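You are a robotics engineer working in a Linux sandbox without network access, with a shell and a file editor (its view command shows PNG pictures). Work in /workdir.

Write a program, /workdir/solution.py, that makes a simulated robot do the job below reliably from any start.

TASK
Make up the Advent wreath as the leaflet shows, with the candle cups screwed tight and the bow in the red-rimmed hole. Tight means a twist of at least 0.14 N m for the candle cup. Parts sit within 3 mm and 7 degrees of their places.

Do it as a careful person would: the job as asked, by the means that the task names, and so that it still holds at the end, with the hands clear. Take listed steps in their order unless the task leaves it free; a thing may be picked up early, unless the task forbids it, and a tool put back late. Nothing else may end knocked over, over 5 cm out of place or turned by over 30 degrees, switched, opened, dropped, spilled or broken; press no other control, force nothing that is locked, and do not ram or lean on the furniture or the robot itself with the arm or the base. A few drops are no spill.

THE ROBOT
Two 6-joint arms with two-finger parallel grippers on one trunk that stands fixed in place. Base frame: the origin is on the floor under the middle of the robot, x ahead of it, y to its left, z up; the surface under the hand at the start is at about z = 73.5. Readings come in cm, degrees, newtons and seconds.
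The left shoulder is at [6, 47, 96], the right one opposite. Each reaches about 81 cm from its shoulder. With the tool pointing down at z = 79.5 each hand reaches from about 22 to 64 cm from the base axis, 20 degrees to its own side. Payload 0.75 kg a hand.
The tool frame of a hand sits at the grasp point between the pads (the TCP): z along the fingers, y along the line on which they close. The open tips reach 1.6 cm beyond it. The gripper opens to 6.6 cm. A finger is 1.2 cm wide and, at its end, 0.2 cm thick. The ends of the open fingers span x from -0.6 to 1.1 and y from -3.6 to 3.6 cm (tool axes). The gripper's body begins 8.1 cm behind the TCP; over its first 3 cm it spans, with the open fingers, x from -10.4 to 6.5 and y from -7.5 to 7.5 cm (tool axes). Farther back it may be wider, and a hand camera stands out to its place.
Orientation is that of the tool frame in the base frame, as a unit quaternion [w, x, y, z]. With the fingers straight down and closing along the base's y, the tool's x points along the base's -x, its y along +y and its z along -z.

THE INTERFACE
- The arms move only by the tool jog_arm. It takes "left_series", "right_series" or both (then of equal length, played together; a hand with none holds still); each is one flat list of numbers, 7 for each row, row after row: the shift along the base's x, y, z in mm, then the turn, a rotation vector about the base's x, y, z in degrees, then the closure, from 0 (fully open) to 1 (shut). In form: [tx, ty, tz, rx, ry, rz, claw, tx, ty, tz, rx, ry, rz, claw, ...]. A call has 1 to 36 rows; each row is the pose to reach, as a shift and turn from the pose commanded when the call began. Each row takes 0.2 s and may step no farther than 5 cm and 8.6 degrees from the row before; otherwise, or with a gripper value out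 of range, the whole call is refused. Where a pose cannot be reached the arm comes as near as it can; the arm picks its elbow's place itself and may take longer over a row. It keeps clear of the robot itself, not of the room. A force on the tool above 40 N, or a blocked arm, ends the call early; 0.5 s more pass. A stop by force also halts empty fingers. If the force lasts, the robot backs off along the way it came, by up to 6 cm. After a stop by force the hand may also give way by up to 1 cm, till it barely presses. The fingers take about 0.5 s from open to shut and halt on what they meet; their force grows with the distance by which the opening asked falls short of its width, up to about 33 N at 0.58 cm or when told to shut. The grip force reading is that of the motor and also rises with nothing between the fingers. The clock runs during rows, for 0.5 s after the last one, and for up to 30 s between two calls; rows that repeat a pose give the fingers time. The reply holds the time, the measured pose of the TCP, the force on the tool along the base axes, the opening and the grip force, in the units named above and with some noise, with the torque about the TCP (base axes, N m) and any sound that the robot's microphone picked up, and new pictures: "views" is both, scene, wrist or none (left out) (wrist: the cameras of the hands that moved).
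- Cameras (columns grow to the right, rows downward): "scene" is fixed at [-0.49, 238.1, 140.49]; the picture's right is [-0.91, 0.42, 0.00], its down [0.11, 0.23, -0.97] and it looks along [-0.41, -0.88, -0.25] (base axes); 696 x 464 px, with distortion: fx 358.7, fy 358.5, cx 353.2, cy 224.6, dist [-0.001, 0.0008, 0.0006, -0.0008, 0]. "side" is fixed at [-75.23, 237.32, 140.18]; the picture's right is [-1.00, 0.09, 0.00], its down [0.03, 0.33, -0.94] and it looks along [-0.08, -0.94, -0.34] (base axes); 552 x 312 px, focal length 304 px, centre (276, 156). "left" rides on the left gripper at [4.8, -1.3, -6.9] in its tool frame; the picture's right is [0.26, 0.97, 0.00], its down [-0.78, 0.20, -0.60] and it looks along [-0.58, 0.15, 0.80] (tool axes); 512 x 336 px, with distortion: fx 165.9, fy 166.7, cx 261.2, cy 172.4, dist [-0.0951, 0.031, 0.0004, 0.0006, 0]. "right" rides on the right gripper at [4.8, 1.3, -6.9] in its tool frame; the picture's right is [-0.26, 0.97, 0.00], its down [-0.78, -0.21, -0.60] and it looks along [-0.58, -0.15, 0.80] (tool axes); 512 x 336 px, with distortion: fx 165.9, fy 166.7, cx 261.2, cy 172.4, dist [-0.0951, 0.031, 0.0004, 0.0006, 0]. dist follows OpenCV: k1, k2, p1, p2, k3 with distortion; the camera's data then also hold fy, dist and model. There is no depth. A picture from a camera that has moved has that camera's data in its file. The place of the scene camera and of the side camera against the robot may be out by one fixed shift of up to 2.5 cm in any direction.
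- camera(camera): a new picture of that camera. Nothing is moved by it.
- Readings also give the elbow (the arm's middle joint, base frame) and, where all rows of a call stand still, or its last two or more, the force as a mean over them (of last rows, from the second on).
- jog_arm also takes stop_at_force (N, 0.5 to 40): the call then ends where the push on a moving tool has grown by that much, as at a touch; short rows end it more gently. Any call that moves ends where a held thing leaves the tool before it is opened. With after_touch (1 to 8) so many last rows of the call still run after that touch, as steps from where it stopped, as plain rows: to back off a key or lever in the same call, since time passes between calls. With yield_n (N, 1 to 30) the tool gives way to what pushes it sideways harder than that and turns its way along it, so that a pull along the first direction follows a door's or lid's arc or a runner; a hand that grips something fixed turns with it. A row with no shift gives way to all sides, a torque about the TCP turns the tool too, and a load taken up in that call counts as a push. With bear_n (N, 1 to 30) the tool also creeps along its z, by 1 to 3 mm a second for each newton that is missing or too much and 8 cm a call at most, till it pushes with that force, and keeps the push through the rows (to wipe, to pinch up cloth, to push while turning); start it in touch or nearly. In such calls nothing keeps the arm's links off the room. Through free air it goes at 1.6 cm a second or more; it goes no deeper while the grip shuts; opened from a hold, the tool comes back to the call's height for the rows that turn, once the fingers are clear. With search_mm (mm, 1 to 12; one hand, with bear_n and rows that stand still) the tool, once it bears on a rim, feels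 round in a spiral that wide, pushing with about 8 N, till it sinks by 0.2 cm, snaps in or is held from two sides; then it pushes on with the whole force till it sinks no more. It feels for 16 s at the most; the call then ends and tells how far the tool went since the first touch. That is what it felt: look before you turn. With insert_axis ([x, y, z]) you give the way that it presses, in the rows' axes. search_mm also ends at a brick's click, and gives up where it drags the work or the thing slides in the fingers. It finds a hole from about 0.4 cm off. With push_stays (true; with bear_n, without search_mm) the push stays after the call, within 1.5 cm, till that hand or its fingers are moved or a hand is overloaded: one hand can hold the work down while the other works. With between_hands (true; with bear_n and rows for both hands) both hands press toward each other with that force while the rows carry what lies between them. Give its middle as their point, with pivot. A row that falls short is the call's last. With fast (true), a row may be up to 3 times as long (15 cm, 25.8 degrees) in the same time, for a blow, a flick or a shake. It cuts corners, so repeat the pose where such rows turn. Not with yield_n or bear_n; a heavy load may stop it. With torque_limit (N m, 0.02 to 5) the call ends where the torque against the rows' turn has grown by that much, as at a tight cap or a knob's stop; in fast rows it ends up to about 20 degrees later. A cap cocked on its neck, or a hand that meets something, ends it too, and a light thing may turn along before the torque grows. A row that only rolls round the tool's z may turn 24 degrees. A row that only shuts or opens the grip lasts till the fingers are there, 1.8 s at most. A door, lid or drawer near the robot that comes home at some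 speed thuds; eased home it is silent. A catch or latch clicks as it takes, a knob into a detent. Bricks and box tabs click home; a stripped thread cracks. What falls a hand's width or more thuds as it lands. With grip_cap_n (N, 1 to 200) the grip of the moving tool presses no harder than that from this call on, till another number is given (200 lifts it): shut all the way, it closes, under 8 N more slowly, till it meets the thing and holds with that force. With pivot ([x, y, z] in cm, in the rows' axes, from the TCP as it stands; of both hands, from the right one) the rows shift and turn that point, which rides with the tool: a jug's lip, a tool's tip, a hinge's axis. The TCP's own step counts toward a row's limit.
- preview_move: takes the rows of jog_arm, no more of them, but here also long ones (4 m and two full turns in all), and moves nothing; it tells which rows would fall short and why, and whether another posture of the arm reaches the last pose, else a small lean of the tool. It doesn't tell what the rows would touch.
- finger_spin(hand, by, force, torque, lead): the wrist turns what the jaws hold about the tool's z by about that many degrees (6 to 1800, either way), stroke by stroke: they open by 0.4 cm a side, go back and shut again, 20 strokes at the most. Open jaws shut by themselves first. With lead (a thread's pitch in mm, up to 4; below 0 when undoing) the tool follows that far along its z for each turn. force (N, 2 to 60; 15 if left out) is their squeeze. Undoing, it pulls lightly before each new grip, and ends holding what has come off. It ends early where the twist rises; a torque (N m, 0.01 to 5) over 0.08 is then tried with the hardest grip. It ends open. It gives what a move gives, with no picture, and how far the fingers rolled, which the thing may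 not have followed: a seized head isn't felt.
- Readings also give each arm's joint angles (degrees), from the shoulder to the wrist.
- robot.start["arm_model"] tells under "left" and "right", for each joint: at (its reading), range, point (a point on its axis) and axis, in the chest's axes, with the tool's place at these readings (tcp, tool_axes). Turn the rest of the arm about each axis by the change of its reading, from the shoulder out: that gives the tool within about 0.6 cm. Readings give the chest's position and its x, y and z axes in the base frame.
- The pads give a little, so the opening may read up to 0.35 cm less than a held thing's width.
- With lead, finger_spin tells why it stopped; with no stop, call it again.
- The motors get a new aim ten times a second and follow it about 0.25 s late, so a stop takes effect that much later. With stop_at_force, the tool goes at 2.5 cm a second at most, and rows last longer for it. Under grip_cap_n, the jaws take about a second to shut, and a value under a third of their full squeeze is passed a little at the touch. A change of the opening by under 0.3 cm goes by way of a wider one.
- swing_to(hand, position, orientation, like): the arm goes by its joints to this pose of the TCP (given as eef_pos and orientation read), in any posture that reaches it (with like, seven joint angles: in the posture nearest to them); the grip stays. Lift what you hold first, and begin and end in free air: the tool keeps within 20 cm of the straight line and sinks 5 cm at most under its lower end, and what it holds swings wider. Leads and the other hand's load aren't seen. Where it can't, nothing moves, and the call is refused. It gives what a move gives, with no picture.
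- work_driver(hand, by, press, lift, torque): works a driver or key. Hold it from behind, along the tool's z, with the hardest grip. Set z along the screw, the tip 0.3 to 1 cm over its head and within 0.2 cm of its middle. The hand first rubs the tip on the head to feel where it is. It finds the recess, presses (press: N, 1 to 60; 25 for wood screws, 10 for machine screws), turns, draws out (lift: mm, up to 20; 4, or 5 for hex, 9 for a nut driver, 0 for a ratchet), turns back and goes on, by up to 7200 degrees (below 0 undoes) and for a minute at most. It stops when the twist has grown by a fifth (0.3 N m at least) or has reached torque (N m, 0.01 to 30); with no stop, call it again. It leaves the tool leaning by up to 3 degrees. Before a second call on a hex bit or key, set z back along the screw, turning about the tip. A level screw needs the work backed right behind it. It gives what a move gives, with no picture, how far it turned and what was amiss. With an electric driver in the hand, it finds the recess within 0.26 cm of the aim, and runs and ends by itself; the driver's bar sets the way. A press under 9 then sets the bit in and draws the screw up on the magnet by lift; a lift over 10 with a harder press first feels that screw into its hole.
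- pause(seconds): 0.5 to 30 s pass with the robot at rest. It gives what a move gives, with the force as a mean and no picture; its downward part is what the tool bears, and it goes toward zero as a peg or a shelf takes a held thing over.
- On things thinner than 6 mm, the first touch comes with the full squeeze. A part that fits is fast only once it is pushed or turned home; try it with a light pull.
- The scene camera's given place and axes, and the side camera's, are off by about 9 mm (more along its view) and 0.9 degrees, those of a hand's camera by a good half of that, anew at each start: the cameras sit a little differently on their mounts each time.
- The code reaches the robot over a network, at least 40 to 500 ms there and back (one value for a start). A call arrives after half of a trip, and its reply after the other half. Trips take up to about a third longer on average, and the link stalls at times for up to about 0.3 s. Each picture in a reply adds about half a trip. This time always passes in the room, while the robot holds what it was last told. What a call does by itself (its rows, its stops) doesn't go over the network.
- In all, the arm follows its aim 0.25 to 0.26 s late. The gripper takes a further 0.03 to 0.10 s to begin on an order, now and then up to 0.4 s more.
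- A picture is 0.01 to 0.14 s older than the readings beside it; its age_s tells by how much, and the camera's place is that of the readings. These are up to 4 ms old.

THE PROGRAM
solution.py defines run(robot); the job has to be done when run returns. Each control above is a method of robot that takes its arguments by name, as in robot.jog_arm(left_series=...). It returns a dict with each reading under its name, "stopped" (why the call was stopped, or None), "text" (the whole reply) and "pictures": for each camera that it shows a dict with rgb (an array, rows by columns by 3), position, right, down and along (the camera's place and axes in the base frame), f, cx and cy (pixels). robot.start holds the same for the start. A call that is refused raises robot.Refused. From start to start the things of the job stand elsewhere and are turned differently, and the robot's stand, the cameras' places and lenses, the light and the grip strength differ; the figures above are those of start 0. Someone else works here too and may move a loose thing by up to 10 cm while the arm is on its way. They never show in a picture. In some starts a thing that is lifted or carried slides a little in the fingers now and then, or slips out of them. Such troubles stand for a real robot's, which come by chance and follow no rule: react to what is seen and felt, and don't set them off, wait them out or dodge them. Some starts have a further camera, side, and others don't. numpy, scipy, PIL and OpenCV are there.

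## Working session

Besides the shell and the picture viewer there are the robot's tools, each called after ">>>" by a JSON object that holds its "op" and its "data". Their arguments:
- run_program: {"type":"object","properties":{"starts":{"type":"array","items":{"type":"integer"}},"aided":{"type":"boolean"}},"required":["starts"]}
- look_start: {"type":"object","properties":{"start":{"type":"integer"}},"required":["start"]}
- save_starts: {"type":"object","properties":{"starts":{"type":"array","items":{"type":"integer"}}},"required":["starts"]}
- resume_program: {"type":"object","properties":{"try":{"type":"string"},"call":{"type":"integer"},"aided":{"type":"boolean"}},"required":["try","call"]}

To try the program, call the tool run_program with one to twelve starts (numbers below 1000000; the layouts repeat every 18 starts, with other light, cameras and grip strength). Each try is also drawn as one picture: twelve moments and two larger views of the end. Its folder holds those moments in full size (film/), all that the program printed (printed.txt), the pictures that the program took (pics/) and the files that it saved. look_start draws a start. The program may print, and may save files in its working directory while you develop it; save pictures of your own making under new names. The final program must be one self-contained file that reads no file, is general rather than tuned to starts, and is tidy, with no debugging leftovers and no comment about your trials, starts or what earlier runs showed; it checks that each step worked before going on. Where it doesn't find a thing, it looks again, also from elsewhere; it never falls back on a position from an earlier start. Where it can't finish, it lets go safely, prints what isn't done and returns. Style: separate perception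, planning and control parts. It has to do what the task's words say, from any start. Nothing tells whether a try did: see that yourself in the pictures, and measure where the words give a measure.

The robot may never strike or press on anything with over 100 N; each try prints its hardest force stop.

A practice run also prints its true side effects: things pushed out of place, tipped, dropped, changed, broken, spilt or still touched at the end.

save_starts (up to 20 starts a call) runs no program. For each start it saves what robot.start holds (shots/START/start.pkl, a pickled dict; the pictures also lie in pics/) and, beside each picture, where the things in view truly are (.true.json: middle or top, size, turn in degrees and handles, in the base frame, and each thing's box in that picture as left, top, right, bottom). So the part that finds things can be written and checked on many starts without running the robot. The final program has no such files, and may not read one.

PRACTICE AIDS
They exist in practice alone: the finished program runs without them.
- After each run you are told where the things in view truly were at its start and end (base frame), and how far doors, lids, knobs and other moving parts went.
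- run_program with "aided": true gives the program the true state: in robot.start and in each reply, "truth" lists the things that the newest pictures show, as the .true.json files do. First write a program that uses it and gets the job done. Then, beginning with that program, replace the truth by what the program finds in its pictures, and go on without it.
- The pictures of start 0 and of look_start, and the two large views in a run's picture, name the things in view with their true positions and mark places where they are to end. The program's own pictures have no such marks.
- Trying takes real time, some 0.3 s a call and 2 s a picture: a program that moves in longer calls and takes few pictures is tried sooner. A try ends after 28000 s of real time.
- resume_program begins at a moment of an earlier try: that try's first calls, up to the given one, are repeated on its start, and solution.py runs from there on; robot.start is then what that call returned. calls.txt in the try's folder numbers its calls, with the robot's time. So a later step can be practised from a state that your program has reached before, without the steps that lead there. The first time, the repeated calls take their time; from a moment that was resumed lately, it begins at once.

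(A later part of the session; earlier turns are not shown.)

```bash
cd /workdir; ls; ls dev src runs | head -150; wc -l src/*.py
```

```text
dev
pics
runs
shots
solution.py
src
start0
view
dev:
build.py
cache.py
cal1.py
cal2.py
cal3.py
cal4.py
cal5.py
calls.py
dry.py
e1.py
e2.py
e3.py
e4.py
e5.py
e6.py
e7.py
e8.py
e9.py
ed.py
fake.py
fr.py
kin.py
kp.py
lib0.py
lst.py
mont.py
pk.py
plan0.py
rec.py
rep.py
sb.py
sb2.py
sb3.py
sheet.py
sol.py
t1.py
t2.py
tr.py
v1.py
v2.py
v3.py
v4.py
viz.py
x1.py
x2.py
x3.py
x4.py
x5.py

runs:
002_start1
003_start0
004_start0
004_start1
004_start2
005_start2
006_start0
007_start0
008_start0
009_start0
010_start0
011_start0
012_start1
012_start10
012_start16
012_start17
012_start2
012_start4
013_start1
014_start1
015_start15
016_start15
017_start15
018_start15
019_start15
020_start3
021_start0
021_start1
021_start2
021_start3
021_start4
022_start1
022_start2
022_start3
022_start4
022_start5
022_start6
022_start7
022_start8
022_start9
023_start1
023_start11
023_start2
023_start3
023_start4
023_start5
023_start6
023_start7
023_start8
023_start9
024_start1
024_start10
024_start12
024_start13
024_start14
024_start16
024_start17
024_start3
024_start5
024_start6
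024_start7
024_start9

src:
10_geometry.py
20_shapes.py
30_calibration.py
40_perception.py
45_world.py
50_planning.py
60_control.py
70_task.py
   227 src/10_geometry.py
   172 src/20_shapes.py
   234 src/30_calibration.py
   366 src/40_perception.py
   119 src/45_world.py
   346 src/50_planning.py
   373 src/60_control.py
   569 src/70_task.py
  2406 total
```

```bash
cd /workdir; cat src/10_geometry.py src/20_shapes.py src/30_calibration.py
```

```text
import collections
import copy
import functools
import itertools

import cv2
import numpy as np
from scipy import ndimage
from scipy.sparse.csgraph import dijkstra
from scipy.spatial.distance import cdist
from scipy.spatial.transform import Rotation

# Lengths are in cm and angles in degrees throughout.

# ======================================================================
# Geometry
# ======================================================================

SIDES = ("left", "right")
UP = np.array([0.0, 0.0, 1.0])
RAD = np.pi / 180


def other(side):
    return "right" if side == "left" else "left"


def norm(v):
    return np.linalg.norm(v, axis=-1)


def unit(v):
    v = np.asarray(v, float)
    return v / np.maximum(norm(v), 1e-12)[..., None]


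def turn(vector):
    """Rotation matrix of a rotation vector."""
    return cv2.Rodrigues(np.asarray(vector, float) * RAD)[0]


def turn_vector(matrix):
    return Rotation.from_matrix(matrix).as_rotvec() / RAD


def angle_between(a, b):
    return np.arccos(np.clip(np.sum(unit(a) * unit(b), axis=-1), -1, 1)) / RAD


def heading(azimuth):
    angle = np.asarray(azimuth, float) * RAD
    return np.stack([np.cos(angle), np.sin(angle), np.zeros_like(angle)], axis=-1)


def azimuth_of(v):
    return np.arctan2(v[..., 1], v[..., 0]) / RAD


def wrap(angle):
    return (angle + 180) % 360 - 180


def skew(v):
    return np.array([[0, -v[2], v[1]], [v[2], 0, -v[0]], [-v[1], v[0], 0]])


def about(axis, angle):
    """Rotation matrices about the x, y or z axis (0, 1, 2) for any number of angles."""
    angle = np.asarray(angle, float) * RAD
    i, j = (axis + 1) % 3, (axis + 2) % 3
    matrix = np.zeros(angle.shape + (3, 3))
    matrix[..., axis, axis] = 1
    matrix[..., i, i] = matrix[..., j, j] = np.cos(angle)
    matrix[..., j, i] = np.sin(angle)
    matrix[..., i, j] = -matrix[..., j, i]
    return matrix


def about_y(angle):
    return about(1, angle)


def about_z(angle):
    return about(2, angle)


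def tool_axes(azimuth, lean=0.0):
    """Fingers down, leaning towards the azimuth; the camera sits behind them and looks that way."""
    return about_z(azimuth) @ about_y(180 - lean)


def frame(axis, beside=None):
    """Axes with z along a given axis and y as near to a second direction as can be."""
    if beside is None:
        beside = np.where(np.abs(axis[..., 2:]) < 0.9, np.cross(UP, axis), [0.0, 1.0, 0.0])
    x = unit(np.cross(beside, axis))
    return np.stack([x, np.cross(axis, x), axis + 0 * x], axis=-1)


def basis(axis):
    """Two unit vectors square to an axis and to each other."""
    return frame(axis).T[:2]


def apply(matrices, vectors):
    return np.einsum("...ij,...j->...i", matrices, vectors)


class Kinematics:
    """One arm: base yaw, shoulder, elbow and a spherical wrist."""

    MOVING = [0, 1, 3, 4, 5, 6]
    UPPER = np.array([5.955, 0.0, 30.0])
    FORE = 30.0
    HAND = 19.975

    def __init__(self, start, side):
        model = start["arm_model"][side]
        self.shoulder = np.round(np.add(start["chest position"], model["point"][1]), 1)
        self.sense = np.sign(model["axis"][0][2])
        self.limits = np.array(model["range"], float)[self.MOVING]

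    def chain(self, q):
        """Tool place and axes, and a point and the axis of each joint, for any number of postures."""
        base = about_z(self.sense * q[..., 0])
        upper = base @ about_y(q[..., 1])
        fore = upper @ about_y(q[..., 2])
        rolled = fore @ about_z(self.sense * q[..., 3])
        axes = rolled @ about_y(q[..., 4]) @ about_z(self.sense * q[..., 5])
        elbow = self.shoulder + upper @ self.UPPER
        wrist = elbow + fore[..., 2] * self.FORE
        shoulder = np.broadcast_to(self.shoulder, elbow.shape)
        points = np.stack([shoulder, shoulder, elbow, wrist, wrist, wrist], axis=-2)
        spins = np.stack([self.sense * base[..., 2], base[..., 1], base[..., 1], self.sense * fore[..., 2],
                          rolled[..., 1], self.sense * axes[..., 2]], axis=-2)
        return wrist + axes[..., 2] * self.HAND, axes, points, spins

    def forward(self, q):
        return self.chain(q)[:2]

    def solutions(self, places, axes):
        """Elbow-up joint angles for many poses, with the wrist bent either way; NaN out of reach."""
        reach = places - axes[..., 2] * self.HAND - self.shoulder
        out, span, upper = np.hypot(reach[..., 0], reach[..., 1]), norm(reach), norm(self.UPPER)
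        cosine = (span ** 2 - upper ** 2 - self.FORE ** 2) / (2 * upper * self.FORE)
        bend = np.arccos(np.where(np.abs(cosine) <= 1, cosine, np.nan))
        crook = np.arctan2(self.UPPER[0], self.UPPER[2])
        lead = np.arctan2(self.FORE * np.sin(bend), upper + self.FORE * cosine)
        yaw = azimuth_of(reach)
        shoulder = (np.arctan2(out, reach[..., 2]) - lead - crook) / RAD
        elbow = (bend + crook) / RAD
        m = np.swapaxes(about_z(yaw) @ about_y(shoulder + elbow), -1, -2) @ axes
        pitch = np.arccos(np.clip(m[..., 2, 2], -1, 1)) / RAD
        roll = self.sense * np.arctan2(m[..., 1, 2], m[..., 0, 2]) / RAD
        spin = self.sense * np.arctan2(m[..., 2, 1], -m[..., 2, 0]) / RAD
        return np.array([np.stack([self.sense * yaw, shoulder, elbow, wrap(roll + half), sign * pitch,
                                   wrap(spin + half)], axis=-1) for half, sign in ((0, 1), (180, -1))])

    def inverse(self, place, axes, near=None):
        """The joint angles nearest to given ones, else those with the least forearm roll; None out of reach."""
        both = self.solutions(np.asarray(place, float), axes)
        if np.isnan(both).any():
            return None
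        if near is None:
            return both[np.argmin(np.abs(both[:, 3]) + 1e3 * ~self.allows(both))]
        steps = wrap(both - near)
        return near + steps[np.argmin(norm(steps))]

    def allows(self, q, margin=4.0):
        return np.all((q > self.limits[:, 0] + margin) & (q < self.limits[:, 1] - margin), axis=-1)

    def load(self, q):
        """Rough torque (N m) of the arm's own weight on the shoulder and the elbow."""
        _, axes, points, spins = self.chain(q)
        elbow, wrist = points[2], points[3]
        weights = np.array([8.0, 7.2, 6.6])
        centres = np.array([0.3 * self.shoulder + 0.7 * elbow, 0.38 * elbow + 0.62 * wrist,
                            wrist + 9 * axes[:, 2]])
        outward = np.cross(spins[1], UP)
        return np.array([weights @ ((centres - self.shoulder) @ outward),
                         weights[1:] @ ((centres[1:] - elbow) @ outward)]) / 100


class View:
    """A hand camera's picture together with the joint readings it was taken at."""

    def __init__(self, picture, side, joints, gap):
        self.rgb, self.side, self.joints, self.gap = picture["rgb"], side, joints, gap
        self.focal = np.array([picture["f"], picture.get("fy", picture["f"])])
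        self.centre = np.array([picture["cx"], picture["cy"]])
        self.dist = np.array(picture.get("dist", np.zeros(5)), float)
        self.height, self.width = self.rgb.shape[:2]
        self.place = np.array(picture["position"], float)
        self.axes = Rotation.from_matrix(
            np.array([picture["right"], picture["down"], picture["along"]]).T).as_matrix()
        self.tool = None

    def project(self, points):
        """Pixels of points; those behind the camera land far outside the picture."""
        local = (np.asarray(points, float) - self.place) @ self.axes
        flat = local[..., :2] / np.maximum(local[..., 2:], 1e-3)
        x, y = flat[..., 0], flat[..., 1]
        k1, k2, p1, p2, k3 = self.dist
        r2 = np.minimum(x * x + y * y, 4.0)
        scale = 1 + r2 * (k1 + r2 * (k2 + r2 * k3))
        bent = np.stack([x * scale + 2 * p1 * x * y + p2 * (r2 + 2 * x * x),
                         y * scale + 2 * p2 * x * y + p1 * (r2 + 2 * y * y)], axis=-1)
        return bent * self.focal + self.centre

    def flatten(self, pixels):
        """Undistorted coordinates on the plane one unit ahead of the camera."""
        matrix = np.array([[self.focal[0], 0, self.centre[0]], [0, self.focal[1], self.centre[1]], [0, 0, 1]])
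        pixels = np.asarray(pixels, float)
        flat = cv2.undistortPointsIter(pixels.reshape(-1, 1, 2), matrix, self.dist, None, None, (3, 30, 1e-6))
        return flat.reshape(pixels.shape)

    def rays(self, pixels):
        flat = self.flatten(pixels)
        return unit(np.concatenate([flat, np.ones_like(flat[..., :1])], axis=-1)) @ self.axes.T

    def on_level(self, pixels, z):
        rays = self.rays(pixels)
        return self.place + rays * ((z - self.place[2]) / np.minimum(rays[..., 2:], -1e-3))

    def inside(self, pixels, margin=0):
        x, y = pixels[..., 0], pixels[..., 1]
        return (x >= margin) & (x <= self.width - 1 - margin) & (y >= margin) & (y <= self.height - 1 - margin)


# ======================================================================
# Models of the parts and of the hand
# ======================================================================

MATERIALS = ("red", "gold", "cone", "wood", "purple", "pink", "rack", "grey", "green", "bare")


def dome(middle, radius, angles):
    return [(middle + radius * np.sin(angle * RAD), radius * np.cos(angle * RAD)) for angle in angles]


class Shape:
    """A solid of revolution: convex pieces of (height, radius), stacked from the end that goes into the wreath."""

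    SLANTS = 60

    def __init__(self, middle, pieces, spacing=0.3, shank=2.3):
        self.middle, self.spacing, self.shank = middle, spacing, shank
        self.materials = [MATERIALS.index(material) for material, _ in pieces]
        self.profiles = [np.array(profile, float) - [middle, 0] for _, profile in pieces]
        self.profile = np.vstack(self.profiles)
        self.width = self.profile[:, 1].max()
        self.top = self.profile[:, 0].max()

    def radius(self, height):
        """Radius at heights counted from the middle."""
        return np.max([np.interp(height, *profile.T, left=0, right=0) for profile in self.profiles], axis=0)

    def depth(self, axes):
        """How far the lowest point lies under the middle."""
        rise = axes[..., 2:]
        return np.max(self.profile[:, 1] * np.sqrt(1 - np.minimum(rise ** 2, 1)) - self.profile[:, 0] * rise, axis=-1)

    def silhouette(self, slant):
        """Visible outline seen from a slant to the axis: rows of point, normal, piece and length."""
        frame = np.array([[-np.cos(slant), 0, np.sin(slant)], [0, 1, 0]])
        ways = heading(np.arange(1.5, 360, 3))[:, :2]
        normals = ways @ frame
        outward = unit(normals[:, :2])
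        reaches = [np.c_[normals[:, 2], norm(normals[:, :2])] @ profile.T for profile in self.profiles]
        rows = []
        for piece, (profile, reach) in enumerate(zip(self.profiles, reaches)):
            height, radius = profile[reach.argmax(axis=1)].T
            corners = np.c_[outward * radius[:, None], height]
            corners = np.vstack([corners, corners[:1]])
            run = np.r_[0, np.cumsum(norm(np.diff(corners @ frame.T, axis=0)) + 1e-9)]
            count = int(run[-1] / (self.spacing * (0.6 if radius.max() < 0.6 else 1))) + 1
            stations = (np.arange(count) + 0.5) * run[-1] / count
            points, ahead, behind = (np.transpose([np.interp(stations + lead, run, column, period=run[-1])
                                                   for column in corners.T]) for lead in (0, 0.08, -0.08))
            normal = unit((ahead - behind) @ frame.T)[:, ::-1] * [1, -1] @ frame
            seen = np.ones(count, bool)
            for neighbour, (its_profile, its_reach) in enumerate(zip(self.profiles, reaches)):
                if neighbour != piece:
                    covers = (points @ normals.T < its_reach.max(axis=1) + 0.04).all(axis=1)
                    hides = (neighbour > piece) == (slant < np.pi / 2) or abs(slant - np.pi / 2) < 0.2
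                    joins = norm(points[:, :2]) < np.interp(points[:, 2], *its_profile.T, left=0, right=0)
                    seen &= ~(covers & (hides or self.materials[neighbour] == self.materials[piece]) | joins)
            rows.append(np.c_[points, normal, np.full(count, piece), np.full(count, run[-1] / count)][seen])
        return np.vstack(rows)

    def outlines(self):
        """Silhouettes for all slants, padded with rows of no length."""
        found = [self.silhouette((step + 0.5) * np.pi / self.SLANTS) for step in range(self.SLANTS)]
        table = np.zeros((self.SLANTS, max(map(len, found)), 8), np.float32)
        for step, rows in enumerate(found):
            table[step, :len(rows)] = rows
        return table

    def field(self):
        """Distance from the surface over height and radius, in cells of half a millimetre."""
        solid = np.arange(0, 12, 0.05) < self.radius(np.arange(-12, 12, 0.05))[:, None]
        return np.float32(0.05 * (ndimage.distance_transform_edt(~solid) - ndimage.distance_transform_edt(solid)))


STEM = ("wood", [(0, 0.05), (0.22, 0.285), (2.4, 0.285)])
CAP = ("gold", [(2.2, 0.48), (2.9, 0.48)])
BALL = dome(4.22, 1.6, range(-90, 91, 6))
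CANDLE = [(0, 1.08), (11.7, 1.05), (12.9, 0.25)]
SHAPES = {
    "cup": Shape(2.3, [("gold", [(0, 1.1), (1.1, 1.1)]), ("gold", [(1.0, 1.75), (1.3, 1.9)]),
                       ("gold", [(1.2, 1.27), (3.3, 1.27)])], shank=-1),
    "bow": Shape(3.2, [STEM, ("red", [(2.2, 1.6), (2.5, 2.5), (3.1, 2.68), (3.9, 2.35), (4.7, 1.55), (5.15, 0.6)])],
                 0.4),
    "cone": Shape(3.5, [STEM, ("cone", [(2.2, 0.6), (2.5, 1.15), (2.9, 1.43), (3.5, 1.53), (4.2, 1.43), (5.0, 1.18),
                                        (5.8, 0.82), (6.35, 0.42)])]),
    "gold": Shape(4.22, [STEM, CAP, ("gold", BALL)]),
    "red": Shape(4.22, [STEM, CAP, ("red", BALL)]),
    "purple": Shape(6.5, [("purple", CANDLE)], 0.4),
    "pink": Shape(6.5, [("pink", CANDLE)], 0.4),
    "hole": Shape(0, [("bare", [(-0.02, 0.65), (0, 0.65)])], 0.15, -1),
    "disc": Shape(0, [("bare", [(-0.02, 0.9), (0, 0.9)])], 0.18, -1),
}
PICKS = ("bow", "cone", "gold", "red")
CANDLES = ("purple", "pink")


class Part:
    """A part's kind, the place of its middle, and its axis, which points away from its foot."""

    def __init__(self, kind, centre, axis, quality=1.0):
        self.kind, self.shape, self.quality = kind, SHAPES[kind], quality
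        self.centre, self.axis = np.array(centre, float), unit(axis)

    @property
    def foot(self):
        return self.centre - self.shape.middle * self.axis

    @property
    def tilt(self):
        return angle_between(self.axis, UP)

    def moved(self, place, axes):
        """The same part, taken from a frame's own axes into the frame's surroundings."""
        return Part(self.kind, place + axes @ self.centre, axes @ self.axis, self.quality)

    def within(self, place, axes):
        return self.moved(-axes.T @ place, axes.T)

    def distance(self, points):
        """From the part's surface, for points within 12 cm of it."""
        offset = points - self.centre
        height = offset @ self.axis
        radius = np.sqrt(np.maximum(np.sum(offset * offset, axis=-1) - height ** 2, 0))
        field = self.shape.field
        return field[np.clip((height + 12.025) / 0.05, 0, len(field) - 1).astype(int),
                     np.minimum(radius / 0.05 + 0.5, field.shape[1] - 1).astype(int)]

    def spheres(self):
        """Centres and radii of spheres that stand in for the part."""
        heights = np.linspace(0.3 - self.shape.middle, self.shape.top - 0.5, 7)
        return self.centre + heights[:, None] * self.axis, self.shape.radius(heights)

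    def hull(self, margin=0.0):
        """Points round each convex piece of the part."""
        circle = heading(np.arange(0, 360, 30))[:, :2] @ basis(self.axis)
        return [np.vstack([self.centre + (height + sign * margin) * self.axis + (radius + margin) * circle
                           for height, radius in profile for sign in (1, -1)]) for profile in self.shape.profiles]


def standing(kind, foot):
    return Part(kind, foot + SHAPES[kind].middle * UP, UP)


def finger_section(z):
    """A finger's extent along the tool's x, and its thickness, at a level along the tool's z."""
    return (np.interp(z, [-6.3, 1.5], [-3.3, -0.6]), np.interp(z, [-7.3, -3.8, 1.5], [2.3, 2.8, 1.05]),
            np.interp(z, [-5.1, 1.5], [2.7, 0.2]))


def finger_corners(gap, sign):
    z = np.linspace(-7.3, 1.5, 12)
    low, high, thickness = finger_section(z)
    return np.vstack([np.c_[x, sign * (gap / 2 + share * thickness), z] for x in (low, high) for share in (0, 1)])


@functools.cache
def hand_spheres(gap):
    """Centres (tool frame) and radii of spheres that enclose the hand, with more room far from the tips."""
    rows = [(-0.5, y, -9.4, 3.2) for y in (-5.6, -1.9, 1.9, 5.6)] + [(0, 0, z, 4.2) for z in (-13, -16.5, -20)]
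    rows += [(x, y, z, 3.1) for x, z in ((-8.2, -10.3), (-6.5, -12)) for y in (-0.8, 0.8)]
    rows += [(5, y, -7.7, 2.1) for y in (-1.2, 1.2)]
    for z in (1.4, 0.8, 0, -1, -2.2, -3.6, -5.3):
        low, high, thickness = finger_section(z)
        for x in np.linspace(low + thickness / 2, high - thickness / 2, 3):
            rows += [(x, sign * (gap + thickness) / 2, z, thickness / 2 + 0.06 * (1.5 - z)) for sign in (1, -1)]
    rows = np.array(rows, float)
    return rows[:, :3], rows[:, 3]


# ======================================================================
# Perception: the wreath, and the arms' true geometry measured against it
# ======================================================================

RING = 12.0
# Each site of the wreath: its bearing from the back as the leaflet draws it, and its mark.
SITES = [(180, "red"), (135, "stud"), (112, "hole"), (90, "hole"), (68, "hole"), (45, "stud"), (12, "hole"),
         (-12, "hole"), (-45, "stud"), (-68, "hole"), (-90, "hole"), (-112, "hole"), (-135, "stud")]
BEARINGS = np.array([bearing for bearing, _ in SITES], float)


def green_mask(rgb):
    r, g, b = np.moveaxis(rgb.astype(np.float32), -1, 0)
    return (g > 1.1 * r + 2) & (g > 1.05 * b)


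def find_marks(view):
    """Rims and washers: bright patches enclosed by green. Returns (pixel, kind) pairs."""
    image = view.rgb.astype(np.float32)
    labels, _ = ndimage.label(~ndimage.binary_closing(green_mask(view.rgb)))
    marks = []
    for index, box in enumerate(ndimage.find_objects(labels), 1):
        rows, columns = box
        if min(rows.start, columns.start) < 3 or rows.stop > view.height - 3 or columns.stop > view.width - 3:
            continue
        box = np.s_[rows.start - 2:rows.stop + 2, columns.start - 2:columns.stop + 2]
        patch, blob = image[box], labels[box] == index
        if not 14 <= blob.sum() <= 2500:
            continue
        pixels = patch[blob]
        bright = pixels[pixels[:, 0] >= np.percentile(pixels[:, 0], 80)].mean(axis=0)
        if bright[0] < 90:
            continue
        kind = "red" if bright[0] > 1.6 * bright[1] else "hole" if bright[0] > 1.18 * bright[2] else "stud"
        level = patch[..., 0] - (0.5 * patch[..., 1] if kind == "red" else 0)
        fine = cv2.resize(level * ndimage.binary_dilation(blob), None, fx=4, fy=4, interpolation=cv2.INTER_CUBIC)
        points = np.argwhere(fine > 0.6 * np.percentile(level[blob], 85))[:, ::-1]
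        if len(points) < 50:
            continue
        outline = (cv2.convexHull(points.astype(np.int32))[:, 0] + 0.5) / 4 - 0.5
        marks.append((outline + [box[1].start, box[0].start], kind))
    return marks


def mark_centre(view, outline):
    """The pixel of a level disc's true centre, and the disc's widths along its two axes."""
    flat = view.on_level(outline, view.place[2] - 10)[:, :2] - view.place[:2]
    moments = cv2.moments(flat.astype(np.float32))
    area = max(moments["m00"], 1e-9)
    centre = np.array([moments["m10"], moments["m01"]]) / area
    spread = np.linalg.eigvalsh([[moments["mu20"], moments["mu11"]], [moments["mu11"], moments["mu02"]]]) / area
    return view.project(view.place + np.append(centre, -10)), 4 * np.sqrt(np.maximum(spread, 0)) / 10


class Calibration:
    """Joint zero errors, camera mounts and the wreath's pose, fitted to the marks seen so far."""

    WREATH = slice(0, 4)
    PER_ARM = 14
    ARM_SPREAD = np.r_[2, 2, 2, 5, 2, 2, 0.1, 0.2, [0.5] * 3, [0.5] * 3]
    JOINT_NOISE = 0.1
    PIXEL_NOISE = 0.2

    def __init__(self, kinematics, table_z):
        self.kinematics = kinematics
        self.mounts = {}
        self.sightings = []
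        self.found = False
        self.prior = np.zeros(4 + 2 * self.PER_ARM)
        self.prior[2] = table_z + 4.0
        self.spread = np.r_[50, 50, 1.0, 90, self.ARM_SPREAD, self.ARM_SPREAD]
        self.values = self.prior.copy()
        self.information = np.diag(self.spread ** -2.0)

    def first(self, side):
        return 4 + self.PER_ARM * SIDES.index(side)

    def joint_error(self, side, q):
        """What the true joint angles have more than the readings."""
        own = self.values[self.first(side):]
        error = own[:6].copy()
        error[1:3] += own[6:8] * self.kinematics[side].load(q)
        return error

    def mount(self, side):
        own = self.values[self.first(side):]
        place, axes = self.mounts[side]
        return place + own[8:11], turn(own[11:14]) @ axes

    def sites(self):
        x, y, z, yaw = self.values[self.WREATH]
        return np.array([x, y, z]) + RING * np.array([heading(bearing + yaw) for bearing in BEARINGS])

    def locate(self, view, slack=0.0):
        """Give a view the camera's and the tool's true pose."""
        q = view.joints + self.joint_error(view.side, view.joints) + slack
        view.tool = place, axes = self.kinematics[view.side].forward(q)
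        offset, tilt = self.mount(view.side)
        view.place, view.axes = place + axes @ offset, axes @ tilt
        return view

    def adopt(self, view):
        """Take the nominal mount from the first view of a hand and sharpen the joint readings of each."""
        arm = self.kinematics[view.side]
        place, axes = arm.forward(view.joints)
        offset, tilt = self.mounts.setdefault(view.side, (axes.T @ (view.place - place), axes.T @ view.axes))
        axes = view.axes @ tilt.T
        sharper = arm.inverse(view.place - axes @ offset, axes, view.joints)
        if sharper is not None and np.abs(sharper - view.joints).max() < 0.15:
            view.joints = (view.joints + sharper) / 2
        return self.locate(view)

    def linearise(self, view, points):
        """Flat picture coordinates of points and their change with joints, own parameters and the points."""
        arm = self.kinematics[view.side]
        _, axes, pivots, spins = arm.chain(view.joints + self.joint_error(view.side, view.joints))
        self.locate(view)
        local = (points - view.place) @ view.axes
        flat = local[:, :2] / local[:, 2:]
        by_local = np.concatenate([np.tile(np.eye(2), (len(points), 1, 1)), -flat[:, :, None]], axis=2)
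        by_point = by_local / local[:, 2, None, None] @ view.axes.T
        by_joint = -by_point @ np.cross(spins, points[:, None] - pivots).transpose(0, 2, 1) * RAD
        by_tilt = by_point @ np.array([skew(v) for v in points - view.place]) @ axes * RAD
        by_own = np.concatenate([by_joint, by_joint[..., 1:3] * arm.load(view.joints), -by_point @ axes, by_tilt], 2)
        return flat, by_joint, by_own, by_point

    def equations(self, view, indices, seen):
        """Residuals in pixels of one view's marks, their Jacobian and that by the joints alone."""
        sites = self.sites()[indices]
        flat, by_joint, by_own, by_point = self.linearise(view, sites)
        jacobian = np.zeros((len(indices), 2, len(self.values)))
        jacobian[..., :3] = by_point
        jacobian[..., 3] = np.einsum("nij,nj->ni", by_point, np.cross(UP, sites - self.values[:3])) * RAD
        jacobian[..., self.first(view.side):self.first(view.side) + self.PER_ARM] = by_own
        focal = view.focal[0]
        return (focal * (seen - flat).ravel(), focal * jacobian.reshape(-1, len(self.values)),
                focal * by_joint.reshape(-1, 6))

    def weigh(self, residual, by_joint):
        """Weights that allow for each view's own small joint slack and for stray marks."""
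        noise = np.full(len(residual), self.PIXEL_NOISE)
        shared = self.JOINT_NOISE ** 2 * by_joint @ by_joint.T
        for _ in range(3):
            weight = np.linalg.inv(np.diag(noise ** 2) + shared)
            left = noise ** 2 * (weight @ residual)
            noise = self.PIXEL_NOISE * np.sqrt(1 + (left / (2 * self.PIXEL_NOISE)) ** 2)
        return weight

    def solve(self, rounds=2):
        for step in range(rounds):
            information = np.diag(self.spread ** -2.0)
            pull = information @ (self.prior - self.values)
            for view, indices, seen in self.sightings:
                residual, jacobian, by_joint = self.equations(view, indices, seen)
                settled = step >= rounds - 2
                weight = self.weigh(residual * settled, by_joint)
                if settled:
                    weight /= max(1.0, residual @ weight @ residual / (4 * len(residual)))
                information += jacobian.T @ weight @ jacobian
                pull += jacobian.T @ weight @ residual
            self.values += np.linalg.solve(information, pull)
            self.information = information

    def recognise(self, view, pixels, kinds):
        """Match marks to sites by their pattern alone. Returns site index -> mark index."""
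        flat = view.flatten(pixels)
        level = view.on_level(pixels, self.values[2])[:, :2] @ [1, 1j]
        ring = RING * np.exp(1j * BEARINGS * RAD)
        alike = np.array([[kind == mark or {kind, mark} == {"stud", "hole"} for _, mark in SITES] for kind in kinds])
        same = np.array([[kind == mark for _, mark in SITES] for kind in kinds])
        guesses = []
        for a, b in itertools.combinations(range(len(level)), 2):
            if abs(level[a] - level[b]) < 8:
                continue
            for i, j in itertools.product(np.flatnonzero(same[a]), np.flatnonzero(same[b])):
                gain = (level[a] - level[b]) / (ring[i] - ring[j]) if i != j else 0
                centre = level[a] - gain * ring[i]
                if not 0.8 < abs(gain) < 1.25:
                    continue
                if self.found and (abs(wrap(np.angle(gain) / RAD - self.values[3])) > 15
                                   or abs(centre - self.values[:2] @ [1, 1j]) > 8):
                    continue
                apart = np.abs(level[:, None] - centre - gain * ring) + 9 * ~alike + 0.8 * ~same
                guesses.append((np.minimum(apart.min(axis=1), 2).sum(), apart))
        model = np.c_[ring.real, ring.imag, np.zeros(len(ring))]
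        best = {}
        for _, apart in sorted(guesses, key=lambda guess: guess[0])[:12]:
            pairs = {site: mark for mark, site in enumerate(apart.argmin(axis=1))
                     if apart[mark, site] < 2 and apart[:, site].argmin() == mark}
            while len(pairs) >= max(6, len(best) + 1):
                points, seen = model[list(pairs)], flat[list(pairs.values())]
                _, spin, shift = cv2.solvePnP(points, seen, np.eye(3), None, flags=cv2.SOLVEPNP_SQPNP)
                error = norm(cv2.projectPoints(points, spin, shift, np.eye(3), None)[0][:, 0] - seen) * view.focal[0]
                if error.max() < 1.0:
                    best = pairs
                    break
                pairs.pop(list(pairs)[error.argmax()])
        return best

    def observe(self, view, bare=range(len(SITES))):
        """Use the marks in a view; bare lists the sites that nothing covers yet. Returns how many were used."""
        pixels, kinds = [], []
        for outline, kind in find_marks(view):
            pixel, widths = mark_centre(view, outline)
            widths = widths * (view.place[2] - self.values[2])
            if 0.9 < widths[0] and widths[1] < min(2.9, 1.2 * widths[0] + 0.1):
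                pixels.append(pixel)
                kinds.append(kind)
        if not pixels:
            return 0
        pixels = np.array(pixels)
        trained = sum(seen.side == view.side for seen, _, _ in self.sightings) >= 5
        if trained:
            apart = norm(view.on_level(pixels, self.values[2])[:, None] - self.sites())
            pairs = {site: apart[:, site].argmin() for site in bare if apart[:, site].min() < 0.9}
        else:
            pairs = self.recognise(view, pixels, kinds) if len(pixels) >= 6 else {}
        if not pairs or not self.found and 0 not in pairs:
            return 0
        indices, pixels = list(pairs), pixels[list(pairs.values())]
        if not self.found:
            level = view.on_level(pixels, self.values[2])[:, :2] @ [1, 1j]
            ring = RING * np.exp(1j * BEARINGS[indices] * RAD)
            yaw = np.angle(np.vdot(ring - ring.mean(), level - level.mean()))
            centre = level.mean() - ring.mean() * np.exp(1j * yaw)
            self.values[[0, 1, 3]] = self.prior[[0, 1, 3]] = centre.real, centre.imag, yaw / RAD
            self.found = True
        self.sightings.append((view, indices, view.flatten(pixels)))
        self.solve(2 if trained else 5)
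        residual, _, by_joint = self.equations(*self.sightings[-1])
        self.locate(view, self.JOINT_NOISE ** 2 * by_joint.T @ self.weigh(residual, by_joint) @ residual)
        return len(indices)
```

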